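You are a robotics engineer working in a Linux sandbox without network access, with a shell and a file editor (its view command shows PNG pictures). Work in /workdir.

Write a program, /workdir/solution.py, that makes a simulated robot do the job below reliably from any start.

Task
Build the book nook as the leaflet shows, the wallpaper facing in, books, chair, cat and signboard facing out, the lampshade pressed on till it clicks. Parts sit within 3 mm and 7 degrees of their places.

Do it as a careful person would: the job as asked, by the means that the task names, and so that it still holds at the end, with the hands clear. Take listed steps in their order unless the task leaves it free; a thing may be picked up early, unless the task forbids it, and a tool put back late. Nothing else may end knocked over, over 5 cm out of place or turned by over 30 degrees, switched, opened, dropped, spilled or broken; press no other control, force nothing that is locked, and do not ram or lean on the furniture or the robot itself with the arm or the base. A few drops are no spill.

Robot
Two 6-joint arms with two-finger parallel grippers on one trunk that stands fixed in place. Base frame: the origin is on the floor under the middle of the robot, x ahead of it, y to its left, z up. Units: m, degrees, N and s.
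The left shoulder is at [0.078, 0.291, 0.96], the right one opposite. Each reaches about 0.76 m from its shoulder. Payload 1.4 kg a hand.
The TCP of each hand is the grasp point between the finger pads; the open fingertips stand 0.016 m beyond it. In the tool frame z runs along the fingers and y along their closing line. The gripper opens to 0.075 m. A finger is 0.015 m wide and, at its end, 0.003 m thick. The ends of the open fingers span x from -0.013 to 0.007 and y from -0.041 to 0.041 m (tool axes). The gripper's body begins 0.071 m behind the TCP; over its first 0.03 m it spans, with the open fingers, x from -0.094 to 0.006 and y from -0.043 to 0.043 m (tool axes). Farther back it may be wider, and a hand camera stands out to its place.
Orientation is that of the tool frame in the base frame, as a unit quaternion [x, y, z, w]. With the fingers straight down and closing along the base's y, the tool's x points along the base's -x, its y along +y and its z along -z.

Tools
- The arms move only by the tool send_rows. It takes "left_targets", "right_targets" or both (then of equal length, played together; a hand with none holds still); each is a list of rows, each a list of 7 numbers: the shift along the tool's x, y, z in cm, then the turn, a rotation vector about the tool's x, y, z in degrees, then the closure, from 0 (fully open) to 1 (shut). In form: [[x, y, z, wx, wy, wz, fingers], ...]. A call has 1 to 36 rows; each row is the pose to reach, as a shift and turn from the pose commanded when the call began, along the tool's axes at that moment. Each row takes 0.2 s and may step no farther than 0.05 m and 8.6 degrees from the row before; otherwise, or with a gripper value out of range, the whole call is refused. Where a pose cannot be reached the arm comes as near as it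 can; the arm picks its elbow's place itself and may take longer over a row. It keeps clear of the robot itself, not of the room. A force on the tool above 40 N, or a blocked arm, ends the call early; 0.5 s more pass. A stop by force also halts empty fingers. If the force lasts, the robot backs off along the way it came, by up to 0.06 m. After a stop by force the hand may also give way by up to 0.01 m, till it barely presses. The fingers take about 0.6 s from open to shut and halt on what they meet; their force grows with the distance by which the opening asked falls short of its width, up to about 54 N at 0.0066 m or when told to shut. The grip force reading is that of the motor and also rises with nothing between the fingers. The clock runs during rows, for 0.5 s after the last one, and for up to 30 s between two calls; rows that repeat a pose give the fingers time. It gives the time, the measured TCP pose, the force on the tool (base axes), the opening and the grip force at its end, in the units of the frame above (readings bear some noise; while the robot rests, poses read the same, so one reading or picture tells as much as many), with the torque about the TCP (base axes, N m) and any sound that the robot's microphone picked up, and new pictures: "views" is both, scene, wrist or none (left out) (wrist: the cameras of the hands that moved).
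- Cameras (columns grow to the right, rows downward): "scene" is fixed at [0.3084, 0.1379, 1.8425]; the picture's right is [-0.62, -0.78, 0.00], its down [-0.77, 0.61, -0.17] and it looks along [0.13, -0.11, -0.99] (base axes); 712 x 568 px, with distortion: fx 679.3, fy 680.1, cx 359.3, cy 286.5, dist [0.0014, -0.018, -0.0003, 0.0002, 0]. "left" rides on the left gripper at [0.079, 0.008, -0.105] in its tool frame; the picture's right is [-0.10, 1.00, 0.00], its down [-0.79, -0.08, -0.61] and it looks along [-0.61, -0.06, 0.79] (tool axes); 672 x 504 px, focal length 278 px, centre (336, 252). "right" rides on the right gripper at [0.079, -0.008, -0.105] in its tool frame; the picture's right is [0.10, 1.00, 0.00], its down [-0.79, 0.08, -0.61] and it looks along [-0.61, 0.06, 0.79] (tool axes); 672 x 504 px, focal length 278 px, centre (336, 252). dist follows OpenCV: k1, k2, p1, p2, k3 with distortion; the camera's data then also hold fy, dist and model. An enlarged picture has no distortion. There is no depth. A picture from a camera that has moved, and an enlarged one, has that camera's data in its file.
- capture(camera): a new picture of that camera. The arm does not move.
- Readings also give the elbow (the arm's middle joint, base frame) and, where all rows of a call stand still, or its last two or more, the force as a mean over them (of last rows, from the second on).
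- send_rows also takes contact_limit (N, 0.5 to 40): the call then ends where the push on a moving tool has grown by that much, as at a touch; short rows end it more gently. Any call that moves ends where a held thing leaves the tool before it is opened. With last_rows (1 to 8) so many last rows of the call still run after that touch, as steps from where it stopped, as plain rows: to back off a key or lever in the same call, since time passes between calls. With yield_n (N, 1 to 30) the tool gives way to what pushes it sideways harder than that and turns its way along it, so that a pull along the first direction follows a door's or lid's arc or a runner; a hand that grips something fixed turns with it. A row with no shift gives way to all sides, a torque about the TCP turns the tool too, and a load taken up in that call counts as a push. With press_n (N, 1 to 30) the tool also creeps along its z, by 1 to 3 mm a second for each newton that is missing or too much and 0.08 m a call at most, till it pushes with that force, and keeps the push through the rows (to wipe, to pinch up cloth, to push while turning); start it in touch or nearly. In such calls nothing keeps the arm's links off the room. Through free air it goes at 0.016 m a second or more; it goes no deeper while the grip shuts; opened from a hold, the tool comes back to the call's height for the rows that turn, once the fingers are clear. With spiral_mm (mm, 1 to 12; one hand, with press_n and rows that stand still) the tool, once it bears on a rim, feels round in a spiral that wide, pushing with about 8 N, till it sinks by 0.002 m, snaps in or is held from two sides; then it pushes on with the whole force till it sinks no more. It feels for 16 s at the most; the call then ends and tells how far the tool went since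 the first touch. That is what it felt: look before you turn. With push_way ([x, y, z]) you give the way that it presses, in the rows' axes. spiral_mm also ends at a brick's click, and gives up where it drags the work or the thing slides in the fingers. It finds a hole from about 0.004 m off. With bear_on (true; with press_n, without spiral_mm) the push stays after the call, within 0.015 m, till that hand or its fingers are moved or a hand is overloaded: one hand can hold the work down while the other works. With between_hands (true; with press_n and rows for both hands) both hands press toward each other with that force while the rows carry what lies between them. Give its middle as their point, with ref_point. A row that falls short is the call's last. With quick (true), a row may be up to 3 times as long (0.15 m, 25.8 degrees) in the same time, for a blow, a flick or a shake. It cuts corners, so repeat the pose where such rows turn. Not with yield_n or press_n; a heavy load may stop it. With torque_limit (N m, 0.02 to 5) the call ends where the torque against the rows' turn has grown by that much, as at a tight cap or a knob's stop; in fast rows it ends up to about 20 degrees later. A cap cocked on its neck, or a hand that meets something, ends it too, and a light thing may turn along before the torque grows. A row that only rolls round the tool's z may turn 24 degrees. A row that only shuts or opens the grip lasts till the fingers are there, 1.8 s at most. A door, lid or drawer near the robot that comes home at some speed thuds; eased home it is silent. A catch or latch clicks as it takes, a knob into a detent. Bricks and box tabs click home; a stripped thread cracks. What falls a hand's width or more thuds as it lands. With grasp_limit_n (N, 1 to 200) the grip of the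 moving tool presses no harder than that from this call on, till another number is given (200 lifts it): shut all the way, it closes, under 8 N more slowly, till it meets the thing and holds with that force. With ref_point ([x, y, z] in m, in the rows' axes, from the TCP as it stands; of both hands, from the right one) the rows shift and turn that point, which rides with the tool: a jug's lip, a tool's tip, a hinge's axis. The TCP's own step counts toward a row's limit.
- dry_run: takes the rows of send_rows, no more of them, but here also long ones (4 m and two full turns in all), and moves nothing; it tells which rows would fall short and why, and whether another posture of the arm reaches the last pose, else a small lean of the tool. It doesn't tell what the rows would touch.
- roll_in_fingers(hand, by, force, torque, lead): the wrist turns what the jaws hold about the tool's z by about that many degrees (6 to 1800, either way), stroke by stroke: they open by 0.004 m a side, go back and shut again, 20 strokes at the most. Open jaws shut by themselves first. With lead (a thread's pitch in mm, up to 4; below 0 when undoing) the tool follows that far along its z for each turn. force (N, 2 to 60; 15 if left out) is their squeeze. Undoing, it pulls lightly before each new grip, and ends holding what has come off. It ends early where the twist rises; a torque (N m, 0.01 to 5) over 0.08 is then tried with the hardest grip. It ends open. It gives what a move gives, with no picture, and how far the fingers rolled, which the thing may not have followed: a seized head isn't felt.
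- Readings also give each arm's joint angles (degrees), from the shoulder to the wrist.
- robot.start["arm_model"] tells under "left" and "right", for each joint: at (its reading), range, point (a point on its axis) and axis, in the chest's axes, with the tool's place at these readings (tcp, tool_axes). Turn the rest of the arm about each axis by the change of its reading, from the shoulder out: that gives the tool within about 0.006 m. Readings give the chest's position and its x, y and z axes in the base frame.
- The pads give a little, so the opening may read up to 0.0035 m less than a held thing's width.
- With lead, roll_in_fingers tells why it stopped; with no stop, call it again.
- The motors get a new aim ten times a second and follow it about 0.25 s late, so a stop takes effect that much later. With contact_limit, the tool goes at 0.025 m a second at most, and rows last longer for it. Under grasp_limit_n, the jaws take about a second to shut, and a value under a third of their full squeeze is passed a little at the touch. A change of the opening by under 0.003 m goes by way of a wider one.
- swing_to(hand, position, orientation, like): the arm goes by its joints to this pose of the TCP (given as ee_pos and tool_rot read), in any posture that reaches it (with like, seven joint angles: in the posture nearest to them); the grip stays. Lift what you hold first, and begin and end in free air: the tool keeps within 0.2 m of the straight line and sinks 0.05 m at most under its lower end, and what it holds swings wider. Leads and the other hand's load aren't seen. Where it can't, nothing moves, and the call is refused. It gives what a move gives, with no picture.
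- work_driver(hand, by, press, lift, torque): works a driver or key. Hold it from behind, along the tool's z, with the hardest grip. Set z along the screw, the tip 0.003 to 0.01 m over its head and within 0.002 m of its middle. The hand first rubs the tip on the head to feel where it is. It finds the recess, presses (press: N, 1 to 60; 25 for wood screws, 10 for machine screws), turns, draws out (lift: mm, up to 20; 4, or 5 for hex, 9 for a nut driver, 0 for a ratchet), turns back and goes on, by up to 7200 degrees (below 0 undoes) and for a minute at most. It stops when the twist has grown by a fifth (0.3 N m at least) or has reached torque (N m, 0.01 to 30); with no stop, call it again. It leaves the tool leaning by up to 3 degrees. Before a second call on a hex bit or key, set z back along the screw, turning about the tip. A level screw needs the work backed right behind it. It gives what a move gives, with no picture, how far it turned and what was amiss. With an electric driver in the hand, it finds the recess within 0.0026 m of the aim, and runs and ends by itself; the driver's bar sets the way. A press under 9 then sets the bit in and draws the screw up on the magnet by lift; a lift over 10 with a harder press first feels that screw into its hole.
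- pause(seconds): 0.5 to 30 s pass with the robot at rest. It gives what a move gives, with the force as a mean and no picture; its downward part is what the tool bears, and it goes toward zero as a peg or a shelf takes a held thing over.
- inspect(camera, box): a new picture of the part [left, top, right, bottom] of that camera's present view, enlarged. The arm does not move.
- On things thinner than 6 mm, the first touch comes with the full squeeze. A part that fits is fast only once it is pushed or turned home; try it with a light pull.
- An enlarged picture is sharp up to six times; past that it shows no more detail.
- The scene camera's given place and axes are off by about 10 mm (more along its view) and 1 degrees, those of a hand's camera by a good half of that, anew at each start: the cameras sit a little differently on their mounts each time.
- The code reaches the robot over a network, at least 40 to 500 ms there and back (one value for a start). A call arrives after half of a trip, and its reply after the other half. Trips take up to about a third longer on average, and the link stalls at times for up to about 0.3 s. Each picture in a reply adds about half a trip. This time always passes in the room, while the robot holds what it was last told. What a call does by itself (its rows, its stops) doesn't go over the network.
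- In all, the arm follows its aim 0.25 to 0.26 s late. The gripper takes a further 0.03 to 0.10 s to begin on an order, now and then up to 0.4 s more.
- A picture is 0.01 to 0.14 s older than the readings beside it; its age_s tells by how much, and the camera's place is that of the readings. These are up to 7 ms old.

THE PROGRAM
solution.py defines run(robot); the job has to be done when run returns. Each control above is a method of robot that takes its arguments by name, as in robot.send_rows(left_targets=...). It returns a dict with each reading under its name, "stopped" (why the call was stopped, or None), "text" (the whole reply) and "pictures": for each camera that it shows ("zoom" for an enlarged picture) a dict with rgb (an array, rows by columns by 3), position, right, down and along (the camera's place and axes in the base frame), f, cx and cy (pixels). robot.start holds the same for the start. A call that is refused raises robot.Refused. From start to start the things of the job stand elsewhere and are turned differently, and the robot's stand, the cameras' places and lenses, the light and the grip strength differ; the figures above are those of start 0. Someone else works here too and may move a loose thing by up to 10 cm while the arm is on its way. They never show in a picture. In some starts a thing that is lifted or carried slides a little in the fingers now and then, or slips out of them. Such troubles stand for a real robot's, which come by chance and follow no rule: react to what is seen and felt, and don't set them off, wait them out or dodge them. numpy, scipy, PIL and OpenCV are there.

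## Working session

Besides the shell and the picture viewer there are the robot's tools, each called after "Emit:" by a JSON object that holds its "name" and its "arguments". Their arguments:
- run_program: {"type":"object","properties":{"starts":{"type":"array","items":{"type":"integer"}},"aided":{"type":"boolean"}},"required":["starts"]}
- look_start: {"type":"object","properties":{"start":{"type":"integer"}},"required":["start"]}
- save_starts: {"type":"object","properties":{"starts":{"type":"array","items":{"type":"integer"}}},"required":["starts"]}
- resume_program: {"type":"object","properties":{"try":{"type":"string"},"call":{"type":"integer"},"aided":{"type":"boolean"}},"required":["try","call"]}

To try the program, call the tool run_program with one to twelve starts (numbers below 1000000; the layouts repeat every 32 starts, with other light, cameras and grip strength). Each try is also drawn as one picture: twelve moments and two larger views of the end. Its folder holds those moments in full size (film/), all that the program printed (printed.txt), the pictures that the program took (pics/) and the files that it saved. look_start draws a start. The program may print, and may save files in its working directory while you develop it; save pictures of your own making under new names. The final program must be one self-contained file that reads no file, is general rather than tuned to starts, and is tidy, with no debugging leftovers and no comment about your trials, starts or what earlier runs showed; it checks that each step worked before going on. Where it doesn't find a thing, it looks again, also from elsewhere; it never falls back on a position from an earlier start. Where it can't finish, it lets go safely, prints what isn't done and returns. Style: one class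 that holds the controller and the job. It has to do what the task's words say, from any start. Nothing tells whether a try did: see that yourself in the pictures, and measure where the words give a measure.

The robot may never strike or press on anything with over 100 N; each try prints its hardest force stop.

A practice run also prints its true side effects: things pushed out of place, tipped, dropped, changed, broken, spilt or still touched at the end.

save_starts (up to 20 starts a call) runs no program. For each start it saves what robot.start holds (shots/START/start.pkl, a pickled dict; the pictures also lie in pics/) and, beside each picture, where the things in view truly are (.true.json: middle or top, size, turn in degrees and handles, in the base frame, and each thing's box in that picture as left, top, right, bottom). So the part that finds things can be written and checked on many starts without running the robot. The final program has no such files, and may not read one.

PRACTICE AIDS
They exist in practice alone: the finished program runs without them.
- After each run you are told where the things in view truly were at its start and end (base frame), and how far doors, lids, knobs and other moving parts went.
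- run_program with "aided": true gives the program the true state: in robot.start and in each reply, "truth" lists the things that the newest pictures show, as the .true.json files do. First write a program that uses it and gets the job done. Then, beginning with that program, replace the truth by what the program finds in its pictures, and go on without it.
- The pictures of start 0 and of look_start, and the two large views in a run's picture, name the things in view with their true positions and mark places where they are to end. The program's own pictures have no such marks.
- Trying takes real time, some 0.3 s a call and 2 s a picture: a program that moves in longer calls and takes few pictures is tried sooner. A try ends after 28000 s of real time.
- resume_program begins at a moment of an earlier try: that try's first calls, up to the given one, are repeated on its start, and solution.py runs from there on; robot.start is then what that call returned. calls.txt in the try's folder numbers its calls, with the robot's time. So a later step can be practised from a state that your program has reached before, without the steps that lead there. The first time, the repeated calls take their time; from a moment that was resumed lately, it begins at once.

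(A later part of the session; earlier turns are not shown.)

```bash
cd /workdir; cat src/job.py | sed -n 420,900p
```

```text
        for _ in range(8):
            side = int(np.argmax([(some @ wanted).max() for some in shown]))
            (arm, poses), k = options[side], np.argmax(shown[side] @ wanted)
            wanted[shown[side][k]] *= 0.02
            self.travel(arm, poses[k], OPEN)
            view = self.picture(arm)
            missing = [thing for thing in missing if not self.find(thing, arm, view)]
            if not missing:
                return

    def get_to_know(self):
        """Finds all things, and the errors of the arms and cameras."""
        for arm in self.arms:
            self.swing(arm, tool_pose(arm.base + (0.22, arm.base[1] / 3, 0.06), arm.base[1], 0.1))
            self.move(arm, arm.rest, OPEN)
        for _ in range(3):
            self.survey()
            if self.floor.known:
                before = inv(self.scene.camera) @ self.floor.pose
                learnt = all([self.calibrate(arm) for arm in self.arms])
                self.park(*self.arms)
                view = self.picture(self.scene, self.outline(self.scene, self.floor))
                fit = self.fit(self.scene, view, self.floor, spread(3, 0, 0, 1))
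                after = fit.motion @ self.floor.pose
                moved = view.project(apply(after, self.floor.shape.corners)) - view.project(
                    apply(self.scene.camera @ before, self.floor.shape.corners))
                if learnt and fit.support > 0.6 and np.abs(moved).max() < 5:
                    self.mat = outline_of_mat(self.picture(self.scene))
                    return self.review()
            for eye in self.arms + [self.scene]:
                eye.forget()
        raise Trouble("the floor plate cannot be seen well enough")

    # ------------------------------------------------------------ planning

    def seat(self, part):
        """Where a part belongs: its place on the floor plate, shifted with the parts that carry it, or with a wall's foot."""
        height = part.kind.seat[2, 3]
        shifts = [apply(one.relative @ inv(one.kind.seat), (*foot[:2], 0 if one.name.endswith("wall") else height)) - foot
                  for one in map(self.things.get, part.kind.on) if one.seated for foot in [one.kind.seat[:3, 3]]]
        return self.floor.pose @ shift(*np.mean(shifts or [np.zeros(3)], 0)[:2]) @ part.kind.seat

    def nook(self, part, site):
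        """The nook as it will stand at this site when a part's turn comes."""
        return [Body(self.floor.shape, site)] + [Body(one.shape, site @ (one.relative if one.seated else one.kind.seat))
                                                 for one in self.parts[:self.parts.index(part)]]

    def outlook(self, part, site):
        """All that will stand about when a part's turn comes."""
        return self.nook(part, site) + self.bodies([self.floor] + self.parts[:self.parts.index(part) + 1])

    def slack(self, part):
        """How far the open fingers keep from a part; less from one that has to come out of the nook again."""
        return 2 * MM if part.parent is self.floor and not part.seated else SLACK

    def hold_costs(self, part, at, others, taking=True, reach=True):
        """For each arm and each hold, how hard it is to take the part at this pose or to put it there."""
        kind, tools = part.kind, at @ part.kind.holds
        costs = np.where(kind.square | taking, kind.costs / 2 + (kind.skews + part.mishaps) * taking, np.inf)
        if reach:
            costs += [reach_costs(arm, at, kind.holds, LIFT if taking else kind.way_in) for arm in self.arms]
        some = np.isfinite(costs).any(0)
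        gaps = np.minimum(kind.spans[some] + 2 * (self.slack(part) if taking else SLACK - MM), OPEN)
        costs[:, some] += room_costs(self.arms[0], tools[some], gaps, others, Body(part.shape, at))[0]
        return costs

    def take_cost(self, part):
        return self.hold_costs(part, part.pose, self.bodies([part])).min()

    def transfer(self, part, at, others, skewed=False):
        """The cost, the arm and the hold of the best way to take a part to this pose."""
        kind = part.kind
        costs = self.hold_costs(part, part.pose, others) + np.where(kind.square | skewed, 0, np.inf)
        costs += kind.by_family(self.hold_costs(part, at, others, False))[:, kind.families]
        side, k = np.unravel_index(np.argmin(costs), costs.shape)
        return costs[side, k], self.arms[side], k

    def reach_table(self, kind, places, some, path=LIFT):
        """For each arm, each of these places of a part and some of its holds, the cost of reaching it."""
        costs = np.full((2, len(places), len(kind.holds)), np.inf, np.float32)
        for first in range(0, len(places), 100):
            batch = slice(first, first + 100)
            costs[:, batch, some] = [reach_costs(arm, places[batch, None], kind.holds[some], path) for arm in self.arms]
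        return costs

    def slide_costs(self, handle, goals, others):
        """For each arm, goal and hold, how hard it is to slide a thing there. A skewed hold squares it as the fingers shut."""
        kind = handle.kind
        there = kind.by_family(self.reach_table(kind, goals, kind.square))[..., kind.families]
        return self.hold_costs(handle, handle.pose, others)[:, None] + there

    def lane(self, board, goal):
        """The floor plate or a rack at some places on its way to this pose."""
        return [Body(board.shape, blend(board.pose, goal, share)) for share in np.linspace(0, 1, 6)]

    def in_lane(self, site):
        """The things that are in the way if the floor plate is slid to this site."""
        outlines = [footprint(body) for body in self.lane(self.floor, site)]
        return [thing for thing in self.things.values() if thing is not self.floor and not thing.parent
                for outline in [footprint(thing.body)] if math.dist(outline.mean(0), site[:2, 3]) < 0.45
                and any(distance_between(outline, one) < margin * MM for one, margin in zip(outlines[1:], (5, 7, 7, 7, 14)))]

    def berths(self, homeward, others):
        """The wall rack's pose and those to which it can be slid among these bodies, or back to its place; and the costs."""
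        rack, handle, steps = self.rack, self.things["clock wall"], range(-36, 37, 12)
        if homeward:
            berths = around(self.home, steps, steps, range(-24, 25, 8))
            berths = berths[np.linalg.norm(berths[:, :2, 3] - self.home[:2, 3], axis=1) < 39 * MM]
        else:
            berths = around(rack.pose, range(-120, 61, 20), range(-90, 240, 30), range(-105, 106, 15))
        room = Room([body for body in others if body.name not in [one.name for one in self.with_load(rack)]])
        least = min(4 * MM, room.clearance(rack.pose[None], rack.kind.cloud)[0])
        on_mat = inside(self.mat, corners_at(berths, rack.shape)).min(1) > -10 * MM
        ways = np.array([to_vector(inv(rack.pose) @ berth) for berth in berths[on_mat]]).reshape(-1, 6)
        ways = ways[drag_costs(ways) < np.inf]
        for share in np.linspace(1, 0, 8, endpoint=False):
            ways = ways[room.clearance(rack.pose @ from_vectors(share * ways), rack.kind.cloud) >= least]
        ways = np.r_[np.zeros((1, 6)), ways]
        berths = rack.pose @ from_vectors(ways)
        others = [body for body in others if body.name != handle.name]
        whole, partly = (self.slide_costs(handle, rack.pose @ from_vectors(share * ways) @ handle.relative, others).min((0, 2))
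                         for share in (1, 0.6))
        costs = DETOUR + np.minimum(whole, partly + DETOUR) + drag_costs(ways)
        costs += np.linalg.norm(ways * (10, 10, 0, 0, 0, 1.5), axis=1)
        costs[0] = 5 * DETOUR if homeward and is_off(rack.pose, self.home, 44, 26) else 0
        return berths[costs < np.inf], costs[costs < np.inf]

    def wall_costs(self, wall, berths, puts):
        """For each site and each berth of the rack, how hard it is to reach a wall with a hold that will do for its seat."""
        kind = wall.kind
        takes = kind.by_family(self.reach_table(kind, berths @ wall.relative, slice(None)) + kind.costs / 2 + kind.skews)
        return np.minimum([(takes + put[:, None]).min((0, 2)) for put in puts.swapaxes(0, 1)], 10 * DETOUR)

    def handles(self):
        """What the floor plate can be slid by: the pegs that are still free, or the railing."""
        load = self.with_load(self.floor)
        return [one for one in (self.floor, self.things["railing"])
                if one in load and (not load[1:] or self.take_cost(one) < np.inf)]

    def haul(self, board, handles, goal):
        """The cost, the arm and the hold of the best way to slide a board to this pose, and the handle."""
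        options = []
        for handle in handles:
            kind, there = handle.kind, goal @ inv(board.pose) @ handle.pose
            room = kind.by_family(self.hold_costs(handle, there, self.bodies(self.with_load(board)), False, False))
            costs = self.slide_costs(handle, there[None], self.bodies([handle]))[:, 0]
            costs += np.minimum(room[:, kind.families] - kind.costs / 2, 5 * DETOUR).clip(0)
            side, k = np.unravel_index(np.argmin(costs), costs.shape)
            options.append((costs[side, k], self.arms[side], k, handle))
        return min(options, key=lambda option: option[0])

    def seat_costs(self, part, sites, urgent):
        """For each arm, site and family of holds, how hard it is to mount a part. For a plate the nook may yet be moved."""
        kind, here = part.kind, self.floor.pose
        reach = 2 * self.reach_table(kind, sites @ kind.seat, kind.coarse, kind.way_in)
        reach = np.minimum(reach, 3 * DETOUR if part.name in RACKED and not urgent else np.inf)
        return kind.by_family(reach + self.hold_costs(part, here @ kind.seat, self.nook(part, here), False, False)[:, None])

    def choose_site(self):
        """Where to build on, so that each part can be taken to its seat with reach to spare and few things have to be moved."""
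        here, todo, handles = self.floor.pose, [part for part in self.parts if not part.seated], self.handles()
        sites = around(upright(0, 0, here[2, 3], yaw_of(here)), range(370, 520, 20), range(-80, 190, 25),
                       (0, -12, 12, -28, 28, -45, 45, -65, 65, -90, 90, -120, 120))
        sites = np.r_[[here], sites[inside(self.mat, corners_at(sites, self.floor.shape)).min(1) > -3 * MM]]
        slides = np.min([self.slide_costs(handle, sites @ inv(here) @ handle.pose, self.bodies([handle])).min((0, 2))
                         for handle in handles], 0, initial=2 * DETOUR)
        totals = 5 + slides + [np.linalg.norm(to_vector(inv(here) @ site) * (10, 10, 0, 0, 0, 2)) for site in sites]
        totals[0], puts = 0, {part: np.maximum(*[self.seat_costs(part, shift(x * MM) @ sites, part is todo[0]) for x in (0, 10)])
                              for part in todo}
        small, walls = (self.with_load(self.things[rack])[1:] for rack in ("small rack", "wall rack"))
        movable = self.with_load(self.floor) + self.with_load(self.rack)
        batches = [some for some in (walls[:-1], walls[-1:]) if some]
        takings = {part: self.hold_costs(part, part.pose, self.bodies([part] + movable)) for part in todo if part not in walls}

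        def estimate(part):
            takes = np.minimum(part.kind.by_family(takings[part]), np.inf if part.parent else DETOUR)
            return np.minimum((takes[:, None] + puts[part]).min((0, 2)), 10 * DETOUR)

        def among_all(parts, k):
            """How much more these parts cost among all things. A loose part can be moved first, if it can be taken now."""
            gone, more = self.in_lane(sites[k]) + [self.floor], 0
            for part in parts:
                others = self.nook(part, sites[k]) + self.bodies(gone + self.parts[:self.parts.index(part) + 1])
                takes = self.hold_costs(part, part.pose, others) if part.parent or part is todo[0] else takings[part]
                if not part.parent:
                    takes = np.minimum(takes, DETOUR + (part is todo[0] and self.take_cost(part)))
                costs = takes + self.hold_costs(part, sites[k] @ part.kind.seat, others, False)
                more += max(min(costs.min(), 10 * DETOUR) - rough[part][k], 0)
            return more

        def hauling(k):
            """How much more the slide costs with all that stands on the floor plate."""
            loaded = k and self.with_load(self.floor)[1:]
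            return max(self.haul(self.floor, handles, sites[k])[0] - slides[k] - DETOUR, 0) if loaded else 0

        def berthing(k):
            """How much more the walls cost among all things."""
            return sum(max(self.choose_berth(wall, sites[k], 2, wall is todo[0])[0] - rough[wall][k], 0) for wall, *_ in batches)

        rough = {part: estimate(part) for part in takings}
        loose = [part for part in takings if not part.parent and (part.name in SIDED or part is todo[0])]
        for batch in batches:
            berths, costs = self.berths(walls[-1] in batch, self.bodies([self.floor] + self.parts[:self.parts.index(walls[0])]))
            rough[batch[0]] = (costs + sum(self.wall_costs(wall, berths, puts[wall]) for wall in batch)).min(1)
        return sites[cheapest(
            totals + sum(rough.values()),
            lambda k: sum(0.7 * DETOUR if thing in self.parts else np.inf for thing in self.in_lane(sites[k]) if k),
            functools.partial(among_all, small), functools.partial(among_all, loose), hauling, berthing)]

    def choose_berth(self, first, site, tries=8, urgent=False):
        """The cost and the pose to slide the wall rack to, so that this part can be had, and the walls that come next."""
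        *walls, clock = self.with_load(self.rack)[1:]
        walls, inverse = [clock] if first is clock else walls, inv(self.rack.pose)
        berths, costs = self.berths(first is clock, self.outlook(first, site) + [first.body] if first in walls else self.bodies())
        puts = {wall: self.seat_costs(wall, site[None], urgent and wall is first) for wall in walls}

        def exact(part, k):
            motions = {one.name: berths[k] @ inverse for one in self.with_load(self.rack)}
            *others, body = [Body(body.shape, motions.get(body.name, np.eye(4)) @ body.pose)
                             for body in (self.outlook(part, site) if part in walls else self.bodies([part])) + [part.body]]
            allowed = part.kind.square | bool(k or part is not clock)
            takes = part.kind.by_family(self.hold_costs(part, body.pose, others) + np.where(allowed, 0, np.inf))
            return min((takes[:, None] + puts.get(part, 0)).min(), 10 * DETOUR if part is first else 5 * DETOUR)

        rough = costs + (first in walls) * sum(self.wall_costs(wall, berths, puts[wall])[0] for wall in walls)
        order, tried = list(np.argsort(rough)), []
        while order and len(tried) < tries:
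            k = order[0]
            tried.append((costs[k] + sum(exact(part, k) for part in (walls if first in walls else [first])), berths[k]))
            order = [i for i in order[1:] if rough[i] < min(cost for cost, _ in tried)
                     and (not i * k or is_off(berths[i], berths[k], *((45, 25) if first in walls else (15, 10))))]
        return min(tried, key=lambda entry: entry[0])

    def spots(self, part):
        """Free places on the table for a part, with a cost for those that are far, tight or before a far part."""
        kind, yaws = part.kind, np.arange(0, 360 / part.kind.symmetry, 30) if part.kind.symmetry else [0]
        spots = np.array([upright(x, y, TABLE_Z - kind.shape.low[2], yaw * RAD) for x in np.arange(0.28, 0.64, 0.03)
                          for y in np.arange(-0.5, 0.72, 0.03) for yaw in yaws])
        spots = spots[inside(self.mat, corners_at(spots, kind.shape)).min(1) > 12 * MM]
        kept_free = [body for board, goal in ((self.floor, self.site), (self.rack, self.home), (self.rack, self.berth))
                     if board.known for body in self.lane(board, goal)]
        free = Room(self.bodies([part]) + kept_free).clearance(spots, kind.cloud * (1, 1, 0))
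        spots, free = spots[free > 17 * MM], free[free > 17 * MM]
        costs = 2 * np.linalg.norm(spots[:, :3, 3] - part.pose[:3, 3], axis=1) + 40 * (MARGINS[-1] - free)
        costs += 20 * np.maximum(0.22 - np.linalg.norm(spots[:, :2, 3] - self.site[:2, 3], axis=1), 0) * (part.name in SIDED)
        for one, arm in itertools.product(self.parts, self.arms):
            if one is not part and not one.parent and one.known and 0.56 < math.dist(one.pose[:2, 3], arm.base[:2]) < 0.72:
                out = unit(one.pose[:2, 3] - arm.base[:2])
                along, across = ((one.pose[:2, 3] - spots[:, :2, 3]) @ np.c_[out, out[::-1] * (1, -1)]).T
                costs += 3 * ((along > 0) & (along < 0.19) & (np.abs(across) < 0.06 + kind.shape.high[0]))
        return spots, costs

    def choose_spot(self, part):
        """The cost and the pose of a spot to which a part can be taken now, and from there to its seat later."""
        kind, (spots, extra) = part.kind, self.spots(part)
        now, later = self.bodies([part]), self.outlook(part, self.site)
        takes = kind.by_family(self.hold_costs(part, part.pose, now))
        puts = kind.by_family(self.hold_costs(part, self.site @ kind.seat, later, False))

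        def total(first, second):
            return (takes[:, None] + first).min((0, 2)) + (puts[:, None] + second).min((0, 2))

        table = kind.by_family(self.reach_table(kind, spots, kind.coarse) + kind.costs / 2)
        rough, best = total(table, table) + extra, (np.inf, None)
        for _ in range(60 * bool(len(spots))):
            k = np.argmin(rough)
            if rough[k] + 1 >= best[0]:
                break
            first, second = (kind.by_family(self.hold_costs(part, spots[k], others, False))[:, None] for others in (now, later))
            cost = total(first, second)[0] + extra[k]
            alike = (np.linalg.norm(spots[:, :2, 3] - spots[k, :2, 3], axis=1) < 0.05) & (spots[:, :2, 0] @ spots[k, :2, 0] > 0.8)
            rough += alike * min(cost - rough[k], 4) / 2
            best, rough[k] = min(best, (cost, spots[k]), key=lambda entry: entry[0]), np.inf
        return best

    def easiest(self, arm, places, extra=0.0):
        """The number of the place at which the held part, as it lies in the hand, is easiest to put."""
        tools = places @ inv(arm.load.relative)
        costs = reach_costs(arm, places, inv(arm.load.relative)) + extra
        some = np.argsort(costs)[:60]
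        gaps = np.full(len(some), round(arm.gap + 2 * SLACK - MM, 3))
        return some[np.argmin(costs[some] + np.minimum(room_costs(arm, tools[some], gaps, self.bodies([arm.load]))[0], 20))]

    # ------------------------------------------------------------ moving

    def hand_cloud(self, arm, gap):
        cloud = [finger_cloud(round(gap, 3)), palm_cloud(round(gap, 3))]
        if arm.load:
            cloud.append(apply(arm.load.relative, arm.load.kind.cloud))
        return np.concatenate(cloud)

    def push(self, arm, thing, stations, point=(0, 0, 0), step=0.003, **manner):
        """Takes a held thing through poses, each with a force at a point of the thing."""
        stations = [(at @ inv(thing.relative), force) for at, force in stations]
        self.press(arm, stations, apply(thing.relative, point), step, **manner)

    def travel(self, arm, target, gap=None):
        """Takes the hand and its load to a pose in free air; the other arm makes room, unless it holds something."""
        self.park(*[other for other in self.free_arms() if other is not arm])
        self.move(arm, state_of(target, arm), gap)

    def way(self, arm, goal, gap):
        cloud = self.hand_cloud(arm, max(gap or 0, arm.gap))
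        return find_way(arm, Room(self.obstacles(arm), TABLE_Z), cloud, state_of(arm.pose, arm), goal)

    def move(self, arm, goal, gap=None):
        if arm.adrift:
            self.swing(arm, arm.forward(arm.angles + arm.lag))
        way = self.way(arm, goal, gap)
        if way is None:
            raise Trouble(f"there is no free way for the {arm.side} hand")
        self.follow(arm, way, None if gap is None else 1 - gap / OPEN)

    def park(self, *arms):
        for arm in arms:
            if not arm.parked:
                self.move(arm, arm.rest)

    # ------------------------------------------------------------ handling

    def glance(self, arm, thing, *wider):
        """Finds a thing anew from close by, and first the rack or floor plate on which it stands."""
        view = self.picture(arm, self.outline(arm, thing), 90 if thing.parent else 40)
        if thing.parent:
            self.see(arm, view, thing.parent, *wider)
        return self.see(arm, view, thing, *([PLAY] if thing.parent else wider))

    def sight(self, arm, thing):
        if not self.glance(arm, thing, spread(5, 0, 0, 4 * bool((thing.parent or thing).kind.symmetry))):
            raise Trouble(f"the {thing.name} is not where it was", thing.parent or thing)

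    def see_held(self, arm, view, part):
        """Finds a part in the fingers, which give a little and in which it may have slid. A wall shows edge-on."""
        turning = bool(part.kind.symmetry)
        if part.name.endswith("wall"):
            part.loosen(part.in_grip(0.05, 0.15, 0.05, 0.25, 0.08, 0.25))
            near, far = part.in_grip(0.1, 0.6, 0.1, 1.2, 0.1, 1.2), part.in_grip(1.5, 0.1, 1.5, 0.1, 3, 0.1)
        else:
            part.loosen(spread(0.1, 0.1, 0.2, 0.1 * turning))
            far = np.c_[part.in_grip(0.8, 0.4, 0.8, 2, 6, 2), spread(0, 0, 0, 3 * turning)]
            near = np.c_[far, spread(0, 2.5, 0, 0)]
        return self.see(arm, view, part, near, np.c_[far, spread(0, 6, 0, 0)])

    def look(self, arm, part):
        """Finds the part in the hand, the board under it and what it is to stand on, all in one view."""
        view = self.picture(arm, self.outline(arm, part), 90)
        board = self.things[RACKED[part.name][0]] if self.leaving else self.floor
        if not self.see(arm, view, board, spread(4, 0, 0, 2), spread(20, 0, 0, 6)):
            raise Trouble(f"the {board.name} is not where it was", board)
        for name in part.kind.on:
            if not name.endswith("wall"):
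                self.see(arm, view, self.things[name], PLAY)
        return self.see_held(arm, view, part)

    def watch(self, part):
        """Has the other hand find out from before or behind how a part lies in the fingers."""
        other = self.face(part)
        if other:
            view = self.picture(other, self.outline(other, part, self.floor), 25)
            self.see(other, view, self.floor, spread(4, 0, 0, 2))
            part.loosen(part.in_grip(1.5, 0.2, 1.5, 0.3, 2, 0.3))
            self.see(other, view, part, part.in_grip(6, 0.5, 6, 1, 12, 1), enough=0.5)
            self.park(other)

    def rise(self, tool, thing):
        """How far the hand must go up from a pose in which it holds a thing for the fingers to clear it."""
        return max(apply(thing.pose, thing.shape.corners)[:, 2].max() - apply(tool, FINGER_END)[:, 2].min(), 0) + 13 * MM

    def take(self, arm, thing, k):
        """Grips a thing with one of its holds."""
        kind, grip, hold, side = thing.kind, thing.kind.grips[k], thing.kind.holds[k], self.arms.index(arm)
        planned, narrow = thing.pose @ hold, min(kind.spans[k] + 2 * self.slack(thing), OPEN)
        free = room_costs(arm, planned[None], np.array([narrow]), self.bodies([thing]))[1][0]
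        thing.mishaps[side, k] += 1
        self.travel(arm, shift(z=self.rise(planned, thing)) @ planned, min(narrow + np.clip(free - 4 * MM, 0, 8 * MM), OPEN))
        self.sight(arm, thing)
        if thing.name == "teapot" and not thing.parent:
            self.identify(arm, thing, 0.1)
        moved = to_vector(inv(planned) @ thing.pose @ hold)
        if np.linalg.norm(moved[:3]) > 8 * MM or np.linalg.norm(moved[3:]) > 20 * RAD:
            raise Trouble(f"the {thing.name} has moved")
        self.go(arm, thing.pose @ hold)
        self.glance(arm, thing)
        if math.dist(arm.pose[:3, 3], (thing.pose @ hold)[:3, 3]) > 2 * MM:
            self.go(arm, thing.pose @ hold)
        if thing is self.floor:
            self.press(arm, [(thing.pose @ hold, 2)], TIP, 0.003)
        self.set_gap(arm, 0)
        if not max(grip.width - 5 * MM, 1.5 * MM) < arm.gap < max(grip.width, kind.spans[k]) + 4 * MM:
            self.set_gap(arm, narrow)
            self.go(arm, shift(z=self.rise(arm.pose, thing)) @ arm.pose)
            raise Trouble(f"the fingers missed the {thing.name}")
        arm.load, arm.held_gap, thing.seated = thing, min(arm.gap, grip.width), False
        thing.hand_over(arm)
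        self.square_up(arm, thing, grip)

    def square_up(self, arm, thing, grip):
        """Allows for the fingers having centred and turned a thing. A skewed hand may have turned it only partly."""
        axis = np.cross(thing.relative[:3, :3] @ turn(2, grip.heading * RAD)[:3, 1], (0, 1, 0))
        point, before = apply(thing.relative, grip.point), thing.local
        thing.loosen(thing.in_grip(0.4 + abs(grip.skew) / 12, 0.8, 0.4, 0.9, 0.5 if thing.name in RACKED else 1.1,
                                   0.9 + abs(grip.skew) / 17))
        whole = np.r_[0, 0, 0, math.asin(np.linalg.norm(axis)) * unit(axis)]
        options = [shift(point[0], 0, point[2]) @ from_vector(share * whole) @ shift(*-point) @ before
                   for share in np.linspace(1, 0, 1 + abs(grip.skew) // 6)]
        view, supports = self.picture(arm, self.outline(arm, thing), 60) if grip.skew else None, []
        for thing.local in options:
            supports.append(view and self.fit(arm, view, thing).support)
        thing.local = options[np.argmax(supports)]

    def lift(self, arm, part):
        self.go(arm, shift(z=24 * MM) @ arm.pose)
        self.see_held(arm, self.picture(arm, self.outline(arm, part), 20), part)

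    def let_go(self, arm, parent):
        """Opens the hand without a jolt and takes it up and clear."""
        thing, arm.load = arm.load, None
        thing.hand_over(parent)
        self.set_gap(arm, arm.gap + 2 * SLACK)
        self.go(arm, shift(z=self.rise(arm.pose, thing)) @ arm.pose)

    def set_down(self, arm, spots, costs):
        """Stands the held part on the table, at the best of these spots."""
        part = arm.load
        spots = (spots[:, None] @ part.kind.turns).reshape(-1, 4, 4)
        spot = spots[self.easiest(arm, spots, np.repeat(costs, len(part.kind.turns)))]
        self.travel(arm, shift(z=20 * MM) @ spot @ inv(part.relative))
        self.see_held(arm, self.picture(arm, self.outline(arm, part), 20), part)
        self.push(arm, part, [(spot, 0), (spot, 1.5)], step=0.005)
        self.relax(arm)
        self.let_go(arm, None)
        part.settle()
        self.sight(arm, part)

    def hindrance(self, part):
        """A loose part that had better be moved before this one is taken, if there is one."""
        near = [one for one in self.parts if one is not part and not one.parent
                and math.dist(one.pose[:3, 3], part.pose[:3, 3]) < 0.25]
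        fixed = self.bodies([part] + near)
        costs = self.hold_costs(part, part.pose, fixed)
        some = np.isfinite(costs)
        extras = np.array([self.hold_costs(part, part.pose, fixed + [one.body])[some] - costs[some] for one in near])
        if extras.size:
            extras = extras[:, np.argmin(costs[some] + np.minimum(extras, 4).sum(0))]
            options = [(self.take_cost(one), k) for k, one in enumerate(near) if extras[k] > 4]
            return near[min(options)[1]] if options else None

    def bring_out(self, part, limit=np.inf, waiting=()):
        """Takes a part to a handy spot if that costs less than this, or else a part that hinders it; tells whether it did."""
        other = self.take_cost(part) > DETOUR and self.hindrance(part)
        if other and other not in waiting and self.bring_out(other, waiting=[*waiting, part]):
            return True
        cost, spot = self.choose_spot(part)
        if cost < limit:
            self.stow(part, spot)
        return cost < limit

    def stow(self, part, spot):
        _, arm, k = self.transfer(part, spot, self.bodies([part]), skewed=True)
        self.take(arm, part, k)
        self.lift(arm, part)
        angles = np.array([0, -13, 13, -26, 26])
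        self.set_down(arm, around(spot, [0], [0], angles), np.abs(angles) / 13)
        part.mishaps[:] = 0

    def slide(self, board, handles, goal):
        """Slides the floor plate or a rack toward a pose, as far as one grip goes, by a handle that stands on it."""
        for goal in [blend(board.pose, goal, share) for share in (1, 0.8, 0.6, 0.4)]:
            cost, arm, k, handle = self.haul(board, handles, goal)
            if cost < np.inf:
                break
        self.slides, place, seated = self.slides + 1, handle.relative, handle.seated
        if cost == np.inf:
            raise Trouble(f"the {board.name} is out of reach")
        self.take(arm, handle, k)
        if handle is not board:
            board.put(arm, handle.relative @ inv(place), spread(2, 1, 1, 1))
        try:
            self.drag(arm, board, goal)
        finally:
            board.hand_over(None)
```

```bash
cd /workdir; cat src/job.py | sed -n 900,1249p
```

```text
            board.hand_over(None)
            if handle is not board:
                handle.put(board, place, spread(0.4, 0.2, 1, 0.3))
            board.settle()
            self.let_go(arm, None if handle is board else board)
        handle.mishaps[:] = 0
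        self.sight(arm, board)
        if seated:
            self.approve(arm, handle)

    def drag(self, arm, board, goal):
        """Draws a held board to a pose in stages, as long as its handle stays upright."""
        start, way = board.pose, to_vector(inv(board.pose) @ goal)
        stages = math.ceil(max(np.linalg.norm(way[:3]) / 0.045, abs(way[5]) / (18 * RAD), 1))
        for stage in range(1, stages + 3):
            target = blend(start, goal, min(stage / stages, 1))
            pull = 1.2 * unit(np.r_[target[:3, 3] - board.pose[:3, 3], 0.06 * yaw_of(inv(board.pose) @ target)])[:3]
            self.push(arm, board, [(board.pose, 1), (target, pull - UP)], step=0.006)
            self.relax(arm)
            board.loosen(spread(2, 1, 1.5, 2))
            view = self.picture(arm, self.outline(arm, board, arm.load))
            if not all(self.see(arm, view, thing, spread(15, 0, 4, 8)) for thing in dict.fromkeys((board, arm.load))):
                return
            if not is_off(board.pose, goal, 5, 3) or tilt_of(arm.load.pose) > 5 * RAD:
                return

    # ------------------------------------------------------------ mounting

    def above(self, arm, place, height):
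        """The held part's pose at a height on its way down to a place."""
        return arm.descent(place @ inv(arm.load.relative), place[:3, 3])(height) @ place

    def line_up(self, arm, part, place, height):
        """Brings the held part to a height above a place, coming down anew until it is close enough."""
        for attempt in range(3):
            if attempt:
                self.go(arm, self.above(arm, place(), height + 12 * MM) @ inv(part.relative))
            self.go(arm, self.above(arm, place(), height) @ inv(part.relative), 0.007)
            self.look(arm, part)
            miss = part.pose[:3, 3] - place()[:3, 3]
            if np.linalg.norm(miss[:2]) < 1.8 * MM and miss[2] > height - 3 * MM:
                return

    def onto_pegs(self, arm, part, seat):
        """Lowers a part over its pegs."""
        self.line_up(arm, part, seat, (PEG + 5) * MM)
        self.push(arm, part, [(self.above(arm, seat(), (PEG + 1.5) * MM), 0), (seat(), 0), (seat(), 3)])

    def into_slots(self, arm, part, seat):
        """Sets a plate down aslant just short of its slots, draws it across ever harder till it drops in, and rights it."""
        side, foot = part.kind.outward, (0, 0, -TAB * MM)

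        def at(*where):
            return seat() @ slanted(side, *where)

        def push(*stations, **manner):
            self.push(arm, part, stations, foot, 1.2 * MM, **manner)
            return apply(inv(seat()) @ part.pose, foot) * (1, side, 1) - foot

        self.line_up(arm, part, lambda: at(-2, TAB, 6), 5 * MM)
        push((self.above(arm, at(-2, TAB, 6), 1.5 * MM), 0), (at(-2, 8, 6), 1))
        across = side * seat()[:3, 1]
        for pull, swing in zip((0.7, 1.4, 2.1, 2.8, 3.5), itertools.cycle((2, -2))):
            if push((at(2, 8, 6, swing), pull * across - 1.5 * UP), yielding=across, onward=True)[1] > 6 * MM:
                return
            if push((at(2, 6, 6, -swing), 0.5 * across - 2.5 * UP), onward=True)[2] < 6.3 * MM:
                push((at(2, 1, 0, 1), 2), (at(0, 0, -0.5), 4), (at(0, 0, 0), 4), onward=True)
                return

    def onto_tabs(self, arm, part, seat):
        """Draws the low end of a slanting beam inward over one wall's tab, and then the other end over the other's.

        Outward the walls tip along with the beam. The one that leans more comes first, and is righted on the way.
        """
        wall = max(map(self.things.get, part.kind.on), key=lambda wall: wall.leaning)
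        side, out = np.sign(apply(inv(seat()), wall.pose[:3, 3])[0]), max(wall.leaning, 0) / MM

        def at(inward, height, slant):
            tab = apply(inv(seat()) @ wall.pose, (0, -wall.leaning, WALL * MM))[0]
            return seat() @ shift(tab - side * inward * MM, 0, height * MM) @ turn(1, side * slant * RAD) @ shift(-side * 75 * MM)

        self.line_up(arm, part, lambda: at(-out - 3, 8, 4), 5 * MM)
        inward, end = -side * seat()[:3, 0], (side * 75 * MM, 0, 0)
        self.push(arm, part, [(at(-out - 3, 6, 4), 1)], end, 1.2 * MM)
        for pull in (0.6, 1.3, 2, 2.7):
            self.push(arm, part, [(at(4, 5, 4), pull * inward - 1.5 * UP)], end, 1.2 * MM, yielding=inward, onward=True)
            if inward @ (apply(part.pose, end) - apply(at(0, 0, 0), end)) > 2.5 * MM:
                break
        self.push(arm, part, [(at(3, 2, 3), 1.5)], end, 1.2 * MM, onward=True)
        for _ in range(3):
            stations = [(at(3, 2, 3.5), 0.5), (at(3, 2, 1), 1.5), (at(-6, 2, 0), 2), (at(2, 0, 0), 3), (at(0, 0, 0), 4)]
            self.push(arm, part, stations, (-side * 25 * MM, 0, 0), 0.8 * MM)
            first, second = apply(inv(seat()) @ part.pose, [(side * 75 * MM, 0, 0), (-side * 75 * MM, 0, 0)])[:, 2]
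            if first > 6 * MM or second < 4 * MM:
                return

    def click(self, arm):
        """Presses the lampshade harder and harder till it clicks, and tells whether it has."""
        seat = self.shade.pose
        if not self.clicked:
            with contextlib.suppress(Halt):
                for force in (8, 12, 16, 20):
                    self.push(arm, self.shade, [(seat, force)])
                    if self.clicked:
                        break
            self.relax(arm)
        return self.clicked

    def short_of(self, arm, part, seat):
        """How far the held part is from a seat: above it, or beside it as the hand's camera sees it."""
        miss, sight = part.pose[:3, 3] - seat[:3, 3], unit(part.pose[:3, 3] - arm.camera[:3, 3])
        return max(miss[2], 0.85 * np.linalg.norm(np.cross(miss, sight)))

    def loose_under(self, part):
        """The walls that are to carry a part and may lean."""
        return [wall for wall in self.wobbly(self.floor) if wall.name in part.kind.on]

    def straddles(self, beam):
        """Whether the walls that may lean have their tabs where a beam has its slots."""
        tabs = [apply(inv(beam.pose) @ wall.pose, (0, 0, WALL * MM))[0] for wall in self.loose_under(beam)]
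        return all(abs(abs(tab) - 75 * MM) < 4 * MM for tab in tabs)

    def insert(self, arm, part, seat):
        """Works the held part into a seat, trying again a little aside; tells whether it has gone in."""
        beam = part.name.endswith("beam")
        turned = part.kind.turns[self.easiest(arm, seat() @ part.kind.turns)]
        way = self.into_slots if part.name in RACKED else self.onto_tabs if beam else self.onto_pegs
        before = shift(y=13 * MM * part.name.endswith("wall")) @ turned
        self.travel(arm, self.above(arm, seat() @ before, part.kind.depth + 17 * MM) @ inv(part.relative))
        seen = self.look(arm, part)
        for attempt, offset in enumerate((0, 0, 0, 1.5, -1.5, 0, 3, -3)):
            if (attempt in (2, 5) or not attempt and not seen) and not self.leaving:
                self.watch(part)
            aside = shift(*offset * MM * unit(arm.pose[:3, int(beam)] * (1, 1, 0)))
            way(arm, part, lambda: aside @ seat() @ turned)
            self.relax(arm)
            self.floor.loosen(spread(0.4, 0, 0, 0.2))
            for wall in self.wobbly(self.floor):
                wall.put(self.floor, wall.kind.seat @ turn(0, -wall.leaning / (WALL * MM)), PLAY)
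            seen = self.look(arm, part) and all(self.expected(arm, wall)[1][3, 3] < RAD ** 2 for wall in self.loose_under(part))
            if not seen and not self.leaving:
                self.watch(part)
            proud = 2.4 * MM * (part is self.shade and not self.clicked)
            down = self.short_of(arm, part, seat()) < 0.3 * part.kind.depth + 0.2 * MM * attempt + proud
            if down and self.straddles(part) and (part is not self.shade or self.click(arm)):
                return True
            self.go(arm, shift(z=16 * MM) @ arm.pose)
        self.go(arm, self.above(arm, seat() @ before, part.kind.depth + 17 * MM) @ inv(part.relative))
        return False

    def stands(self, part):
        """Whether a part can stand on the table by itself: no plate can, nor the shade once the lamp hangs on it."""
        return part.name not in RACKED and not (part is self.shade and self.clicked)

    def mount(self, arm, part):
        """Sets the held part into its seat and lets go of it. If it will not go in, it is put down to be taken anew."""
        if not self.insert(arm, part, lambda: self.seat(part)):
            if self.stands(part):
                self.unsure |= {part.name} & set(SIDED)
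                self.put_aside(arm)
            raise Trouble(f"the {part.name} does not go into its seat")
        self.let_go(arm, self.floor)
        self.approve(arm, part)

    def put_back(self, arm):
        """Returns a held plate, which cannot stand on the table, to its slots in the rack."""
        if arm.load and arm.load.name in RACKED:
            name, x, y = RACKED[arm.load.name]
            rack, self.leaving = self.things[name], True
            if not (rack.known and self.insert(arm, arm.load, lambda: rack.pose @ shift(x * MM, y * MM))):
                raise Trouble(f"the {arm.load.name} does not go into its rack")
            self.let_go(arm, rack)

    def put_aside(self, arm):
        if arm.load:
            spots, costs = self.spots(arm.load)
            lamp = arm.load.kind.seat[2, 3] if arm.load is self.shade and self.clicked else 0
            self.set_down(arm, shift(z=lamp) @ spots, costs)

    def right(self, wall):
        """Pushes the top of the leaning window wall upright with one finger; the other passes before the back beam."""
        kind, gap = wall.kind, 0.06
        tools = self.seat(wall) @ shift(y=(PLY / 2 + 1.2) * MM - gap / 2, z=4 * MM) @ kind.holds
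        back = shift(*self.seat(wall)[:3, 1] * (wall.leaning + 4 * MM))
        costs = room_costs(self.arms[0], back @ tools, np.full(len(tools), gap), self.bodies([wall]))[0]
        costs = costs + kind.costs + [reach_costs(arm, back, tools) for arm in self.arms]
        side, k = np.unravel_index(np.argmin(costs), costs.shape)
        self.rightings += 1
        if costs[side, k] < np.inf:
            arm, hold = self.arms[side], inv(self.seat(wall)) @ tools[k]
            self.travel(arm, shift(z=self.rise(tools[k], wall) + 9 * MM) @ back @ tools[k], gap)
            self.sight(arm, wall)
            for place in (back, np.eye(4), back, shift(z=self.rise(tools[k], wall) + 9 * MM) @ back):
                self.go(arm, place @ self.seat(wall) @ hold, 0.004)
            wall.loosen(PLAY)
            self.sight(arm, wall)

    def approve(self, arm, part):
        """Checks that a part has stayed in its seat, if need be in a second view from elsewhere."""
        free = bool(part.kind.symmetry)
        turned = min(part.kind.turns, key=lambda T: abs(yaw_of(inv(part.pose) @ self.seat(part) @ T)))
        for again in (False, True):
            part.put(self.floor, inv(self.floor.pose) @ self.seat(part) @ turned, spread(0.5, 0.15, 0.5, 0.8 * free + 0.05))
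            arm = again and self.face(part) or arm
            view = self.picture(arm, self.outline(arm, part), 90)
            self.see(arm, view, self.floor, spread(4, 0, 0, 2))
            seen = self.see(arm, view, part, spread(3, 3, 5, 5 * free), enough=0.5)
            miss = to_vector(inv(self.floor.pose @ part.kind.seat @ turned) @ part.pose)
            part.seated = seen and np.linalg.norm(miss[:3]) < 2.5 * MM and np.linalg.norm(miss[3:5 + free]) < 5 * RAD
            if part.seated:
                for wall in [self.things[name] for name in part.kind.on if name.endswith("wall")]:
                    wall.put(self.floor, wall.kind.seat, spread(0.2, 0.1, 0.1, 0.1))
                self.troubles = 0
                return
        raise Trouble(f"the {part.name} is not in its seat", None if seen else part)

    # ------------------------------------------------------------ the order of work

    def prepare(self):
        """One step toward having the floor plate in easy reach."""
        if self.site is None:
            self.home = self.rack.pose if self.home is None else self.home
            self.site = self.choose_site()
            walls = self.with_load(self.rack)[1:]
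            self.berth = self.choose_berth(walls[0], self.site)[1] if walls else self.home
        self.ready = not is_off(self.floor.pose, self.site, 12, 6) or self.slides >= MOST_SLIDES
        if self.ready:
            return
        options = [(*self.choose_spot(thing), thing) for thing in self.in_lane(self.site) if thing in self.parts]
        cost, spot, part = min(options, key=lambda option: option[0], default=(0, None, None))
        if not part:
            self.slide(self.floor, self.handles(), self.site)
            self.site = None
        elif cost < np.inf:
            self.stow(part, spot)
        elif not self.bring_out(part):
            raise Trouble("there is no room for the floor plate")

    def provide(self, part, urgent):
        """Moves a loose part or what hinders it, if it would be hard to mount when its turn comes; tells whether it did."""
        later = self.outlook(part, self.site)
        cost = self.transfer(part, self.site @ part.kind.seat, later)[0]
        if cost < DETOUR + 2:
            return False
        take_now, take_later = self.take_cost(part), self.hold_costs(part, part.pose, later).min()
        if not urgent and take_later < min(take_now + 1.5, DETOUR):
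            return False
        return self.bring_out(part, cost - 3) or take_later > DETOUR and self.shift_rack(part)

    def shift_rack(self, part):
        """Slides the wall rack if that makes this part easier to have, and tells whether it did."""
        if self.slides >= MOST_SLIDES or not self.with_load(self.rack)[1:]:
            return False
        berth = self.choose_berth(part, self.site, 8 if part.parent else 60)[1]
        if not is_off(self.rack.pose, berth, 8, 5):
            return False
        self.slide(self.rack, [self.things["clock wall"]], berth)
        return True

    def shift_nook(self):
        """Plans to slide the half-built nook if that makes the next parts easier to mount, and tells whether it does."""
        if self.handles() and self.slides < MOST_SLIDES:
            self.site = self.choose_site()
            self.ready = not is_off(self.floor.pose, self.site, 12, 6)
        return not self.ready

    def askew(self):
        wall = self.things["window wall"]
        return wall.seated and wall.leaning > 3.5 * MM and self.rightings < MOST_RIGHTINGS

    def step(self):
        """Does the next thing that has to be done."""
        part = next((part for part in self.parts if not part.seated), None)
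        for one in [self.floor] + self.parts:
            if not one.known:
                raise Trouble(f"the {one.name} cannot be found")
        for arm in self.arms:
            if arm.load:
                keep_on = arm.load is part and self.ready and (self.troubles % 3 or not self.stands(part))
                return self.mount(arm, part) if keep_on else self.put_aside(arm)
        if self.askew():
            return self.right(self.things["window wall"])
        if self.unsure:
            return self.examine(self.things[min(self.unsure)])
        if not self.ready:
            return self.prepare()
        self.site = self.floor.pose
        if any(self.provide(one, one is part) for one in self.parts if not one.parent):
            return None
        cost, arm, k = self.transfer(part, self.seat(part), self.bodies([part]))
        astray = part.name == "clock wall" and is_off(self.rack.pose, self.home, 44, 26)
        if part.parent is self.rack and (astray or cost > DETOUR) and self.shift_rack(part):
            return None
        if cost > 2 * DETOUR and self.shift_nook():
            return None
        if cost == np.inf:
            raise Trouble(f"the {part.name} is out of reach")
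        self.take(arm, part, k)
        self.lift(arm, part)
        self.mount(arm, part)

    def recover(self):
        """Backs off after a trouble and finds out how things stand."""
        for thing in self.lost:
            if thing.known:
                thing.hand_over(None)
        for arm in self.arms:
            arm.load = None if arm.load in self.lost else arm.load
            if not arm.parked:
                self.go(arm, shift(z=20 * MM) @ arm.pose)
        self.review()

    def work(self):
        """Goes on step by step till all parts sit, or till troubles keep coming with no headway."""
        troubled = False
        for _ in range(MOST_STEPS):
            if self.troubles > MOST_TROUBLES or all(part.seated for part in self.parts) and not self.askew():
                return
            try:
                if troubled:
                    self.recover()
                troubled = False
                self.step()
            except self.setbacks as trouble:
                print("Trouble:", trouble)
                self.troubles, troubled = self.troubles + 1, True
                self.lost |= {getattr(trouble, "lost", None)} - {None}

    def finish(self):
        """Sets down what a hand still holds, takes both hands clear and tells how far the job has got."""
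        for arm, action in itertools.product(self.arms, (self.put_back, self.put_aside, self.park)):
            arm.load = None if arm.load in self.lost else arm.load
            try:
                action(arm)
            except self.setbacks as trouble:
                print("Trouble:", trouble)
        left = [part.name for part in self.parts if not part.seated]
        print(f"Not done: {', '.join(left)}." if left else "The book nook is built.")

    def build(self):
        try:
            self.get_to_know()
            self.work()
        except self.setbacks as trouble:
            print("Trouble:", trouble)
        self.finish()


def run(robot):
    BookNook(robot).build()
```

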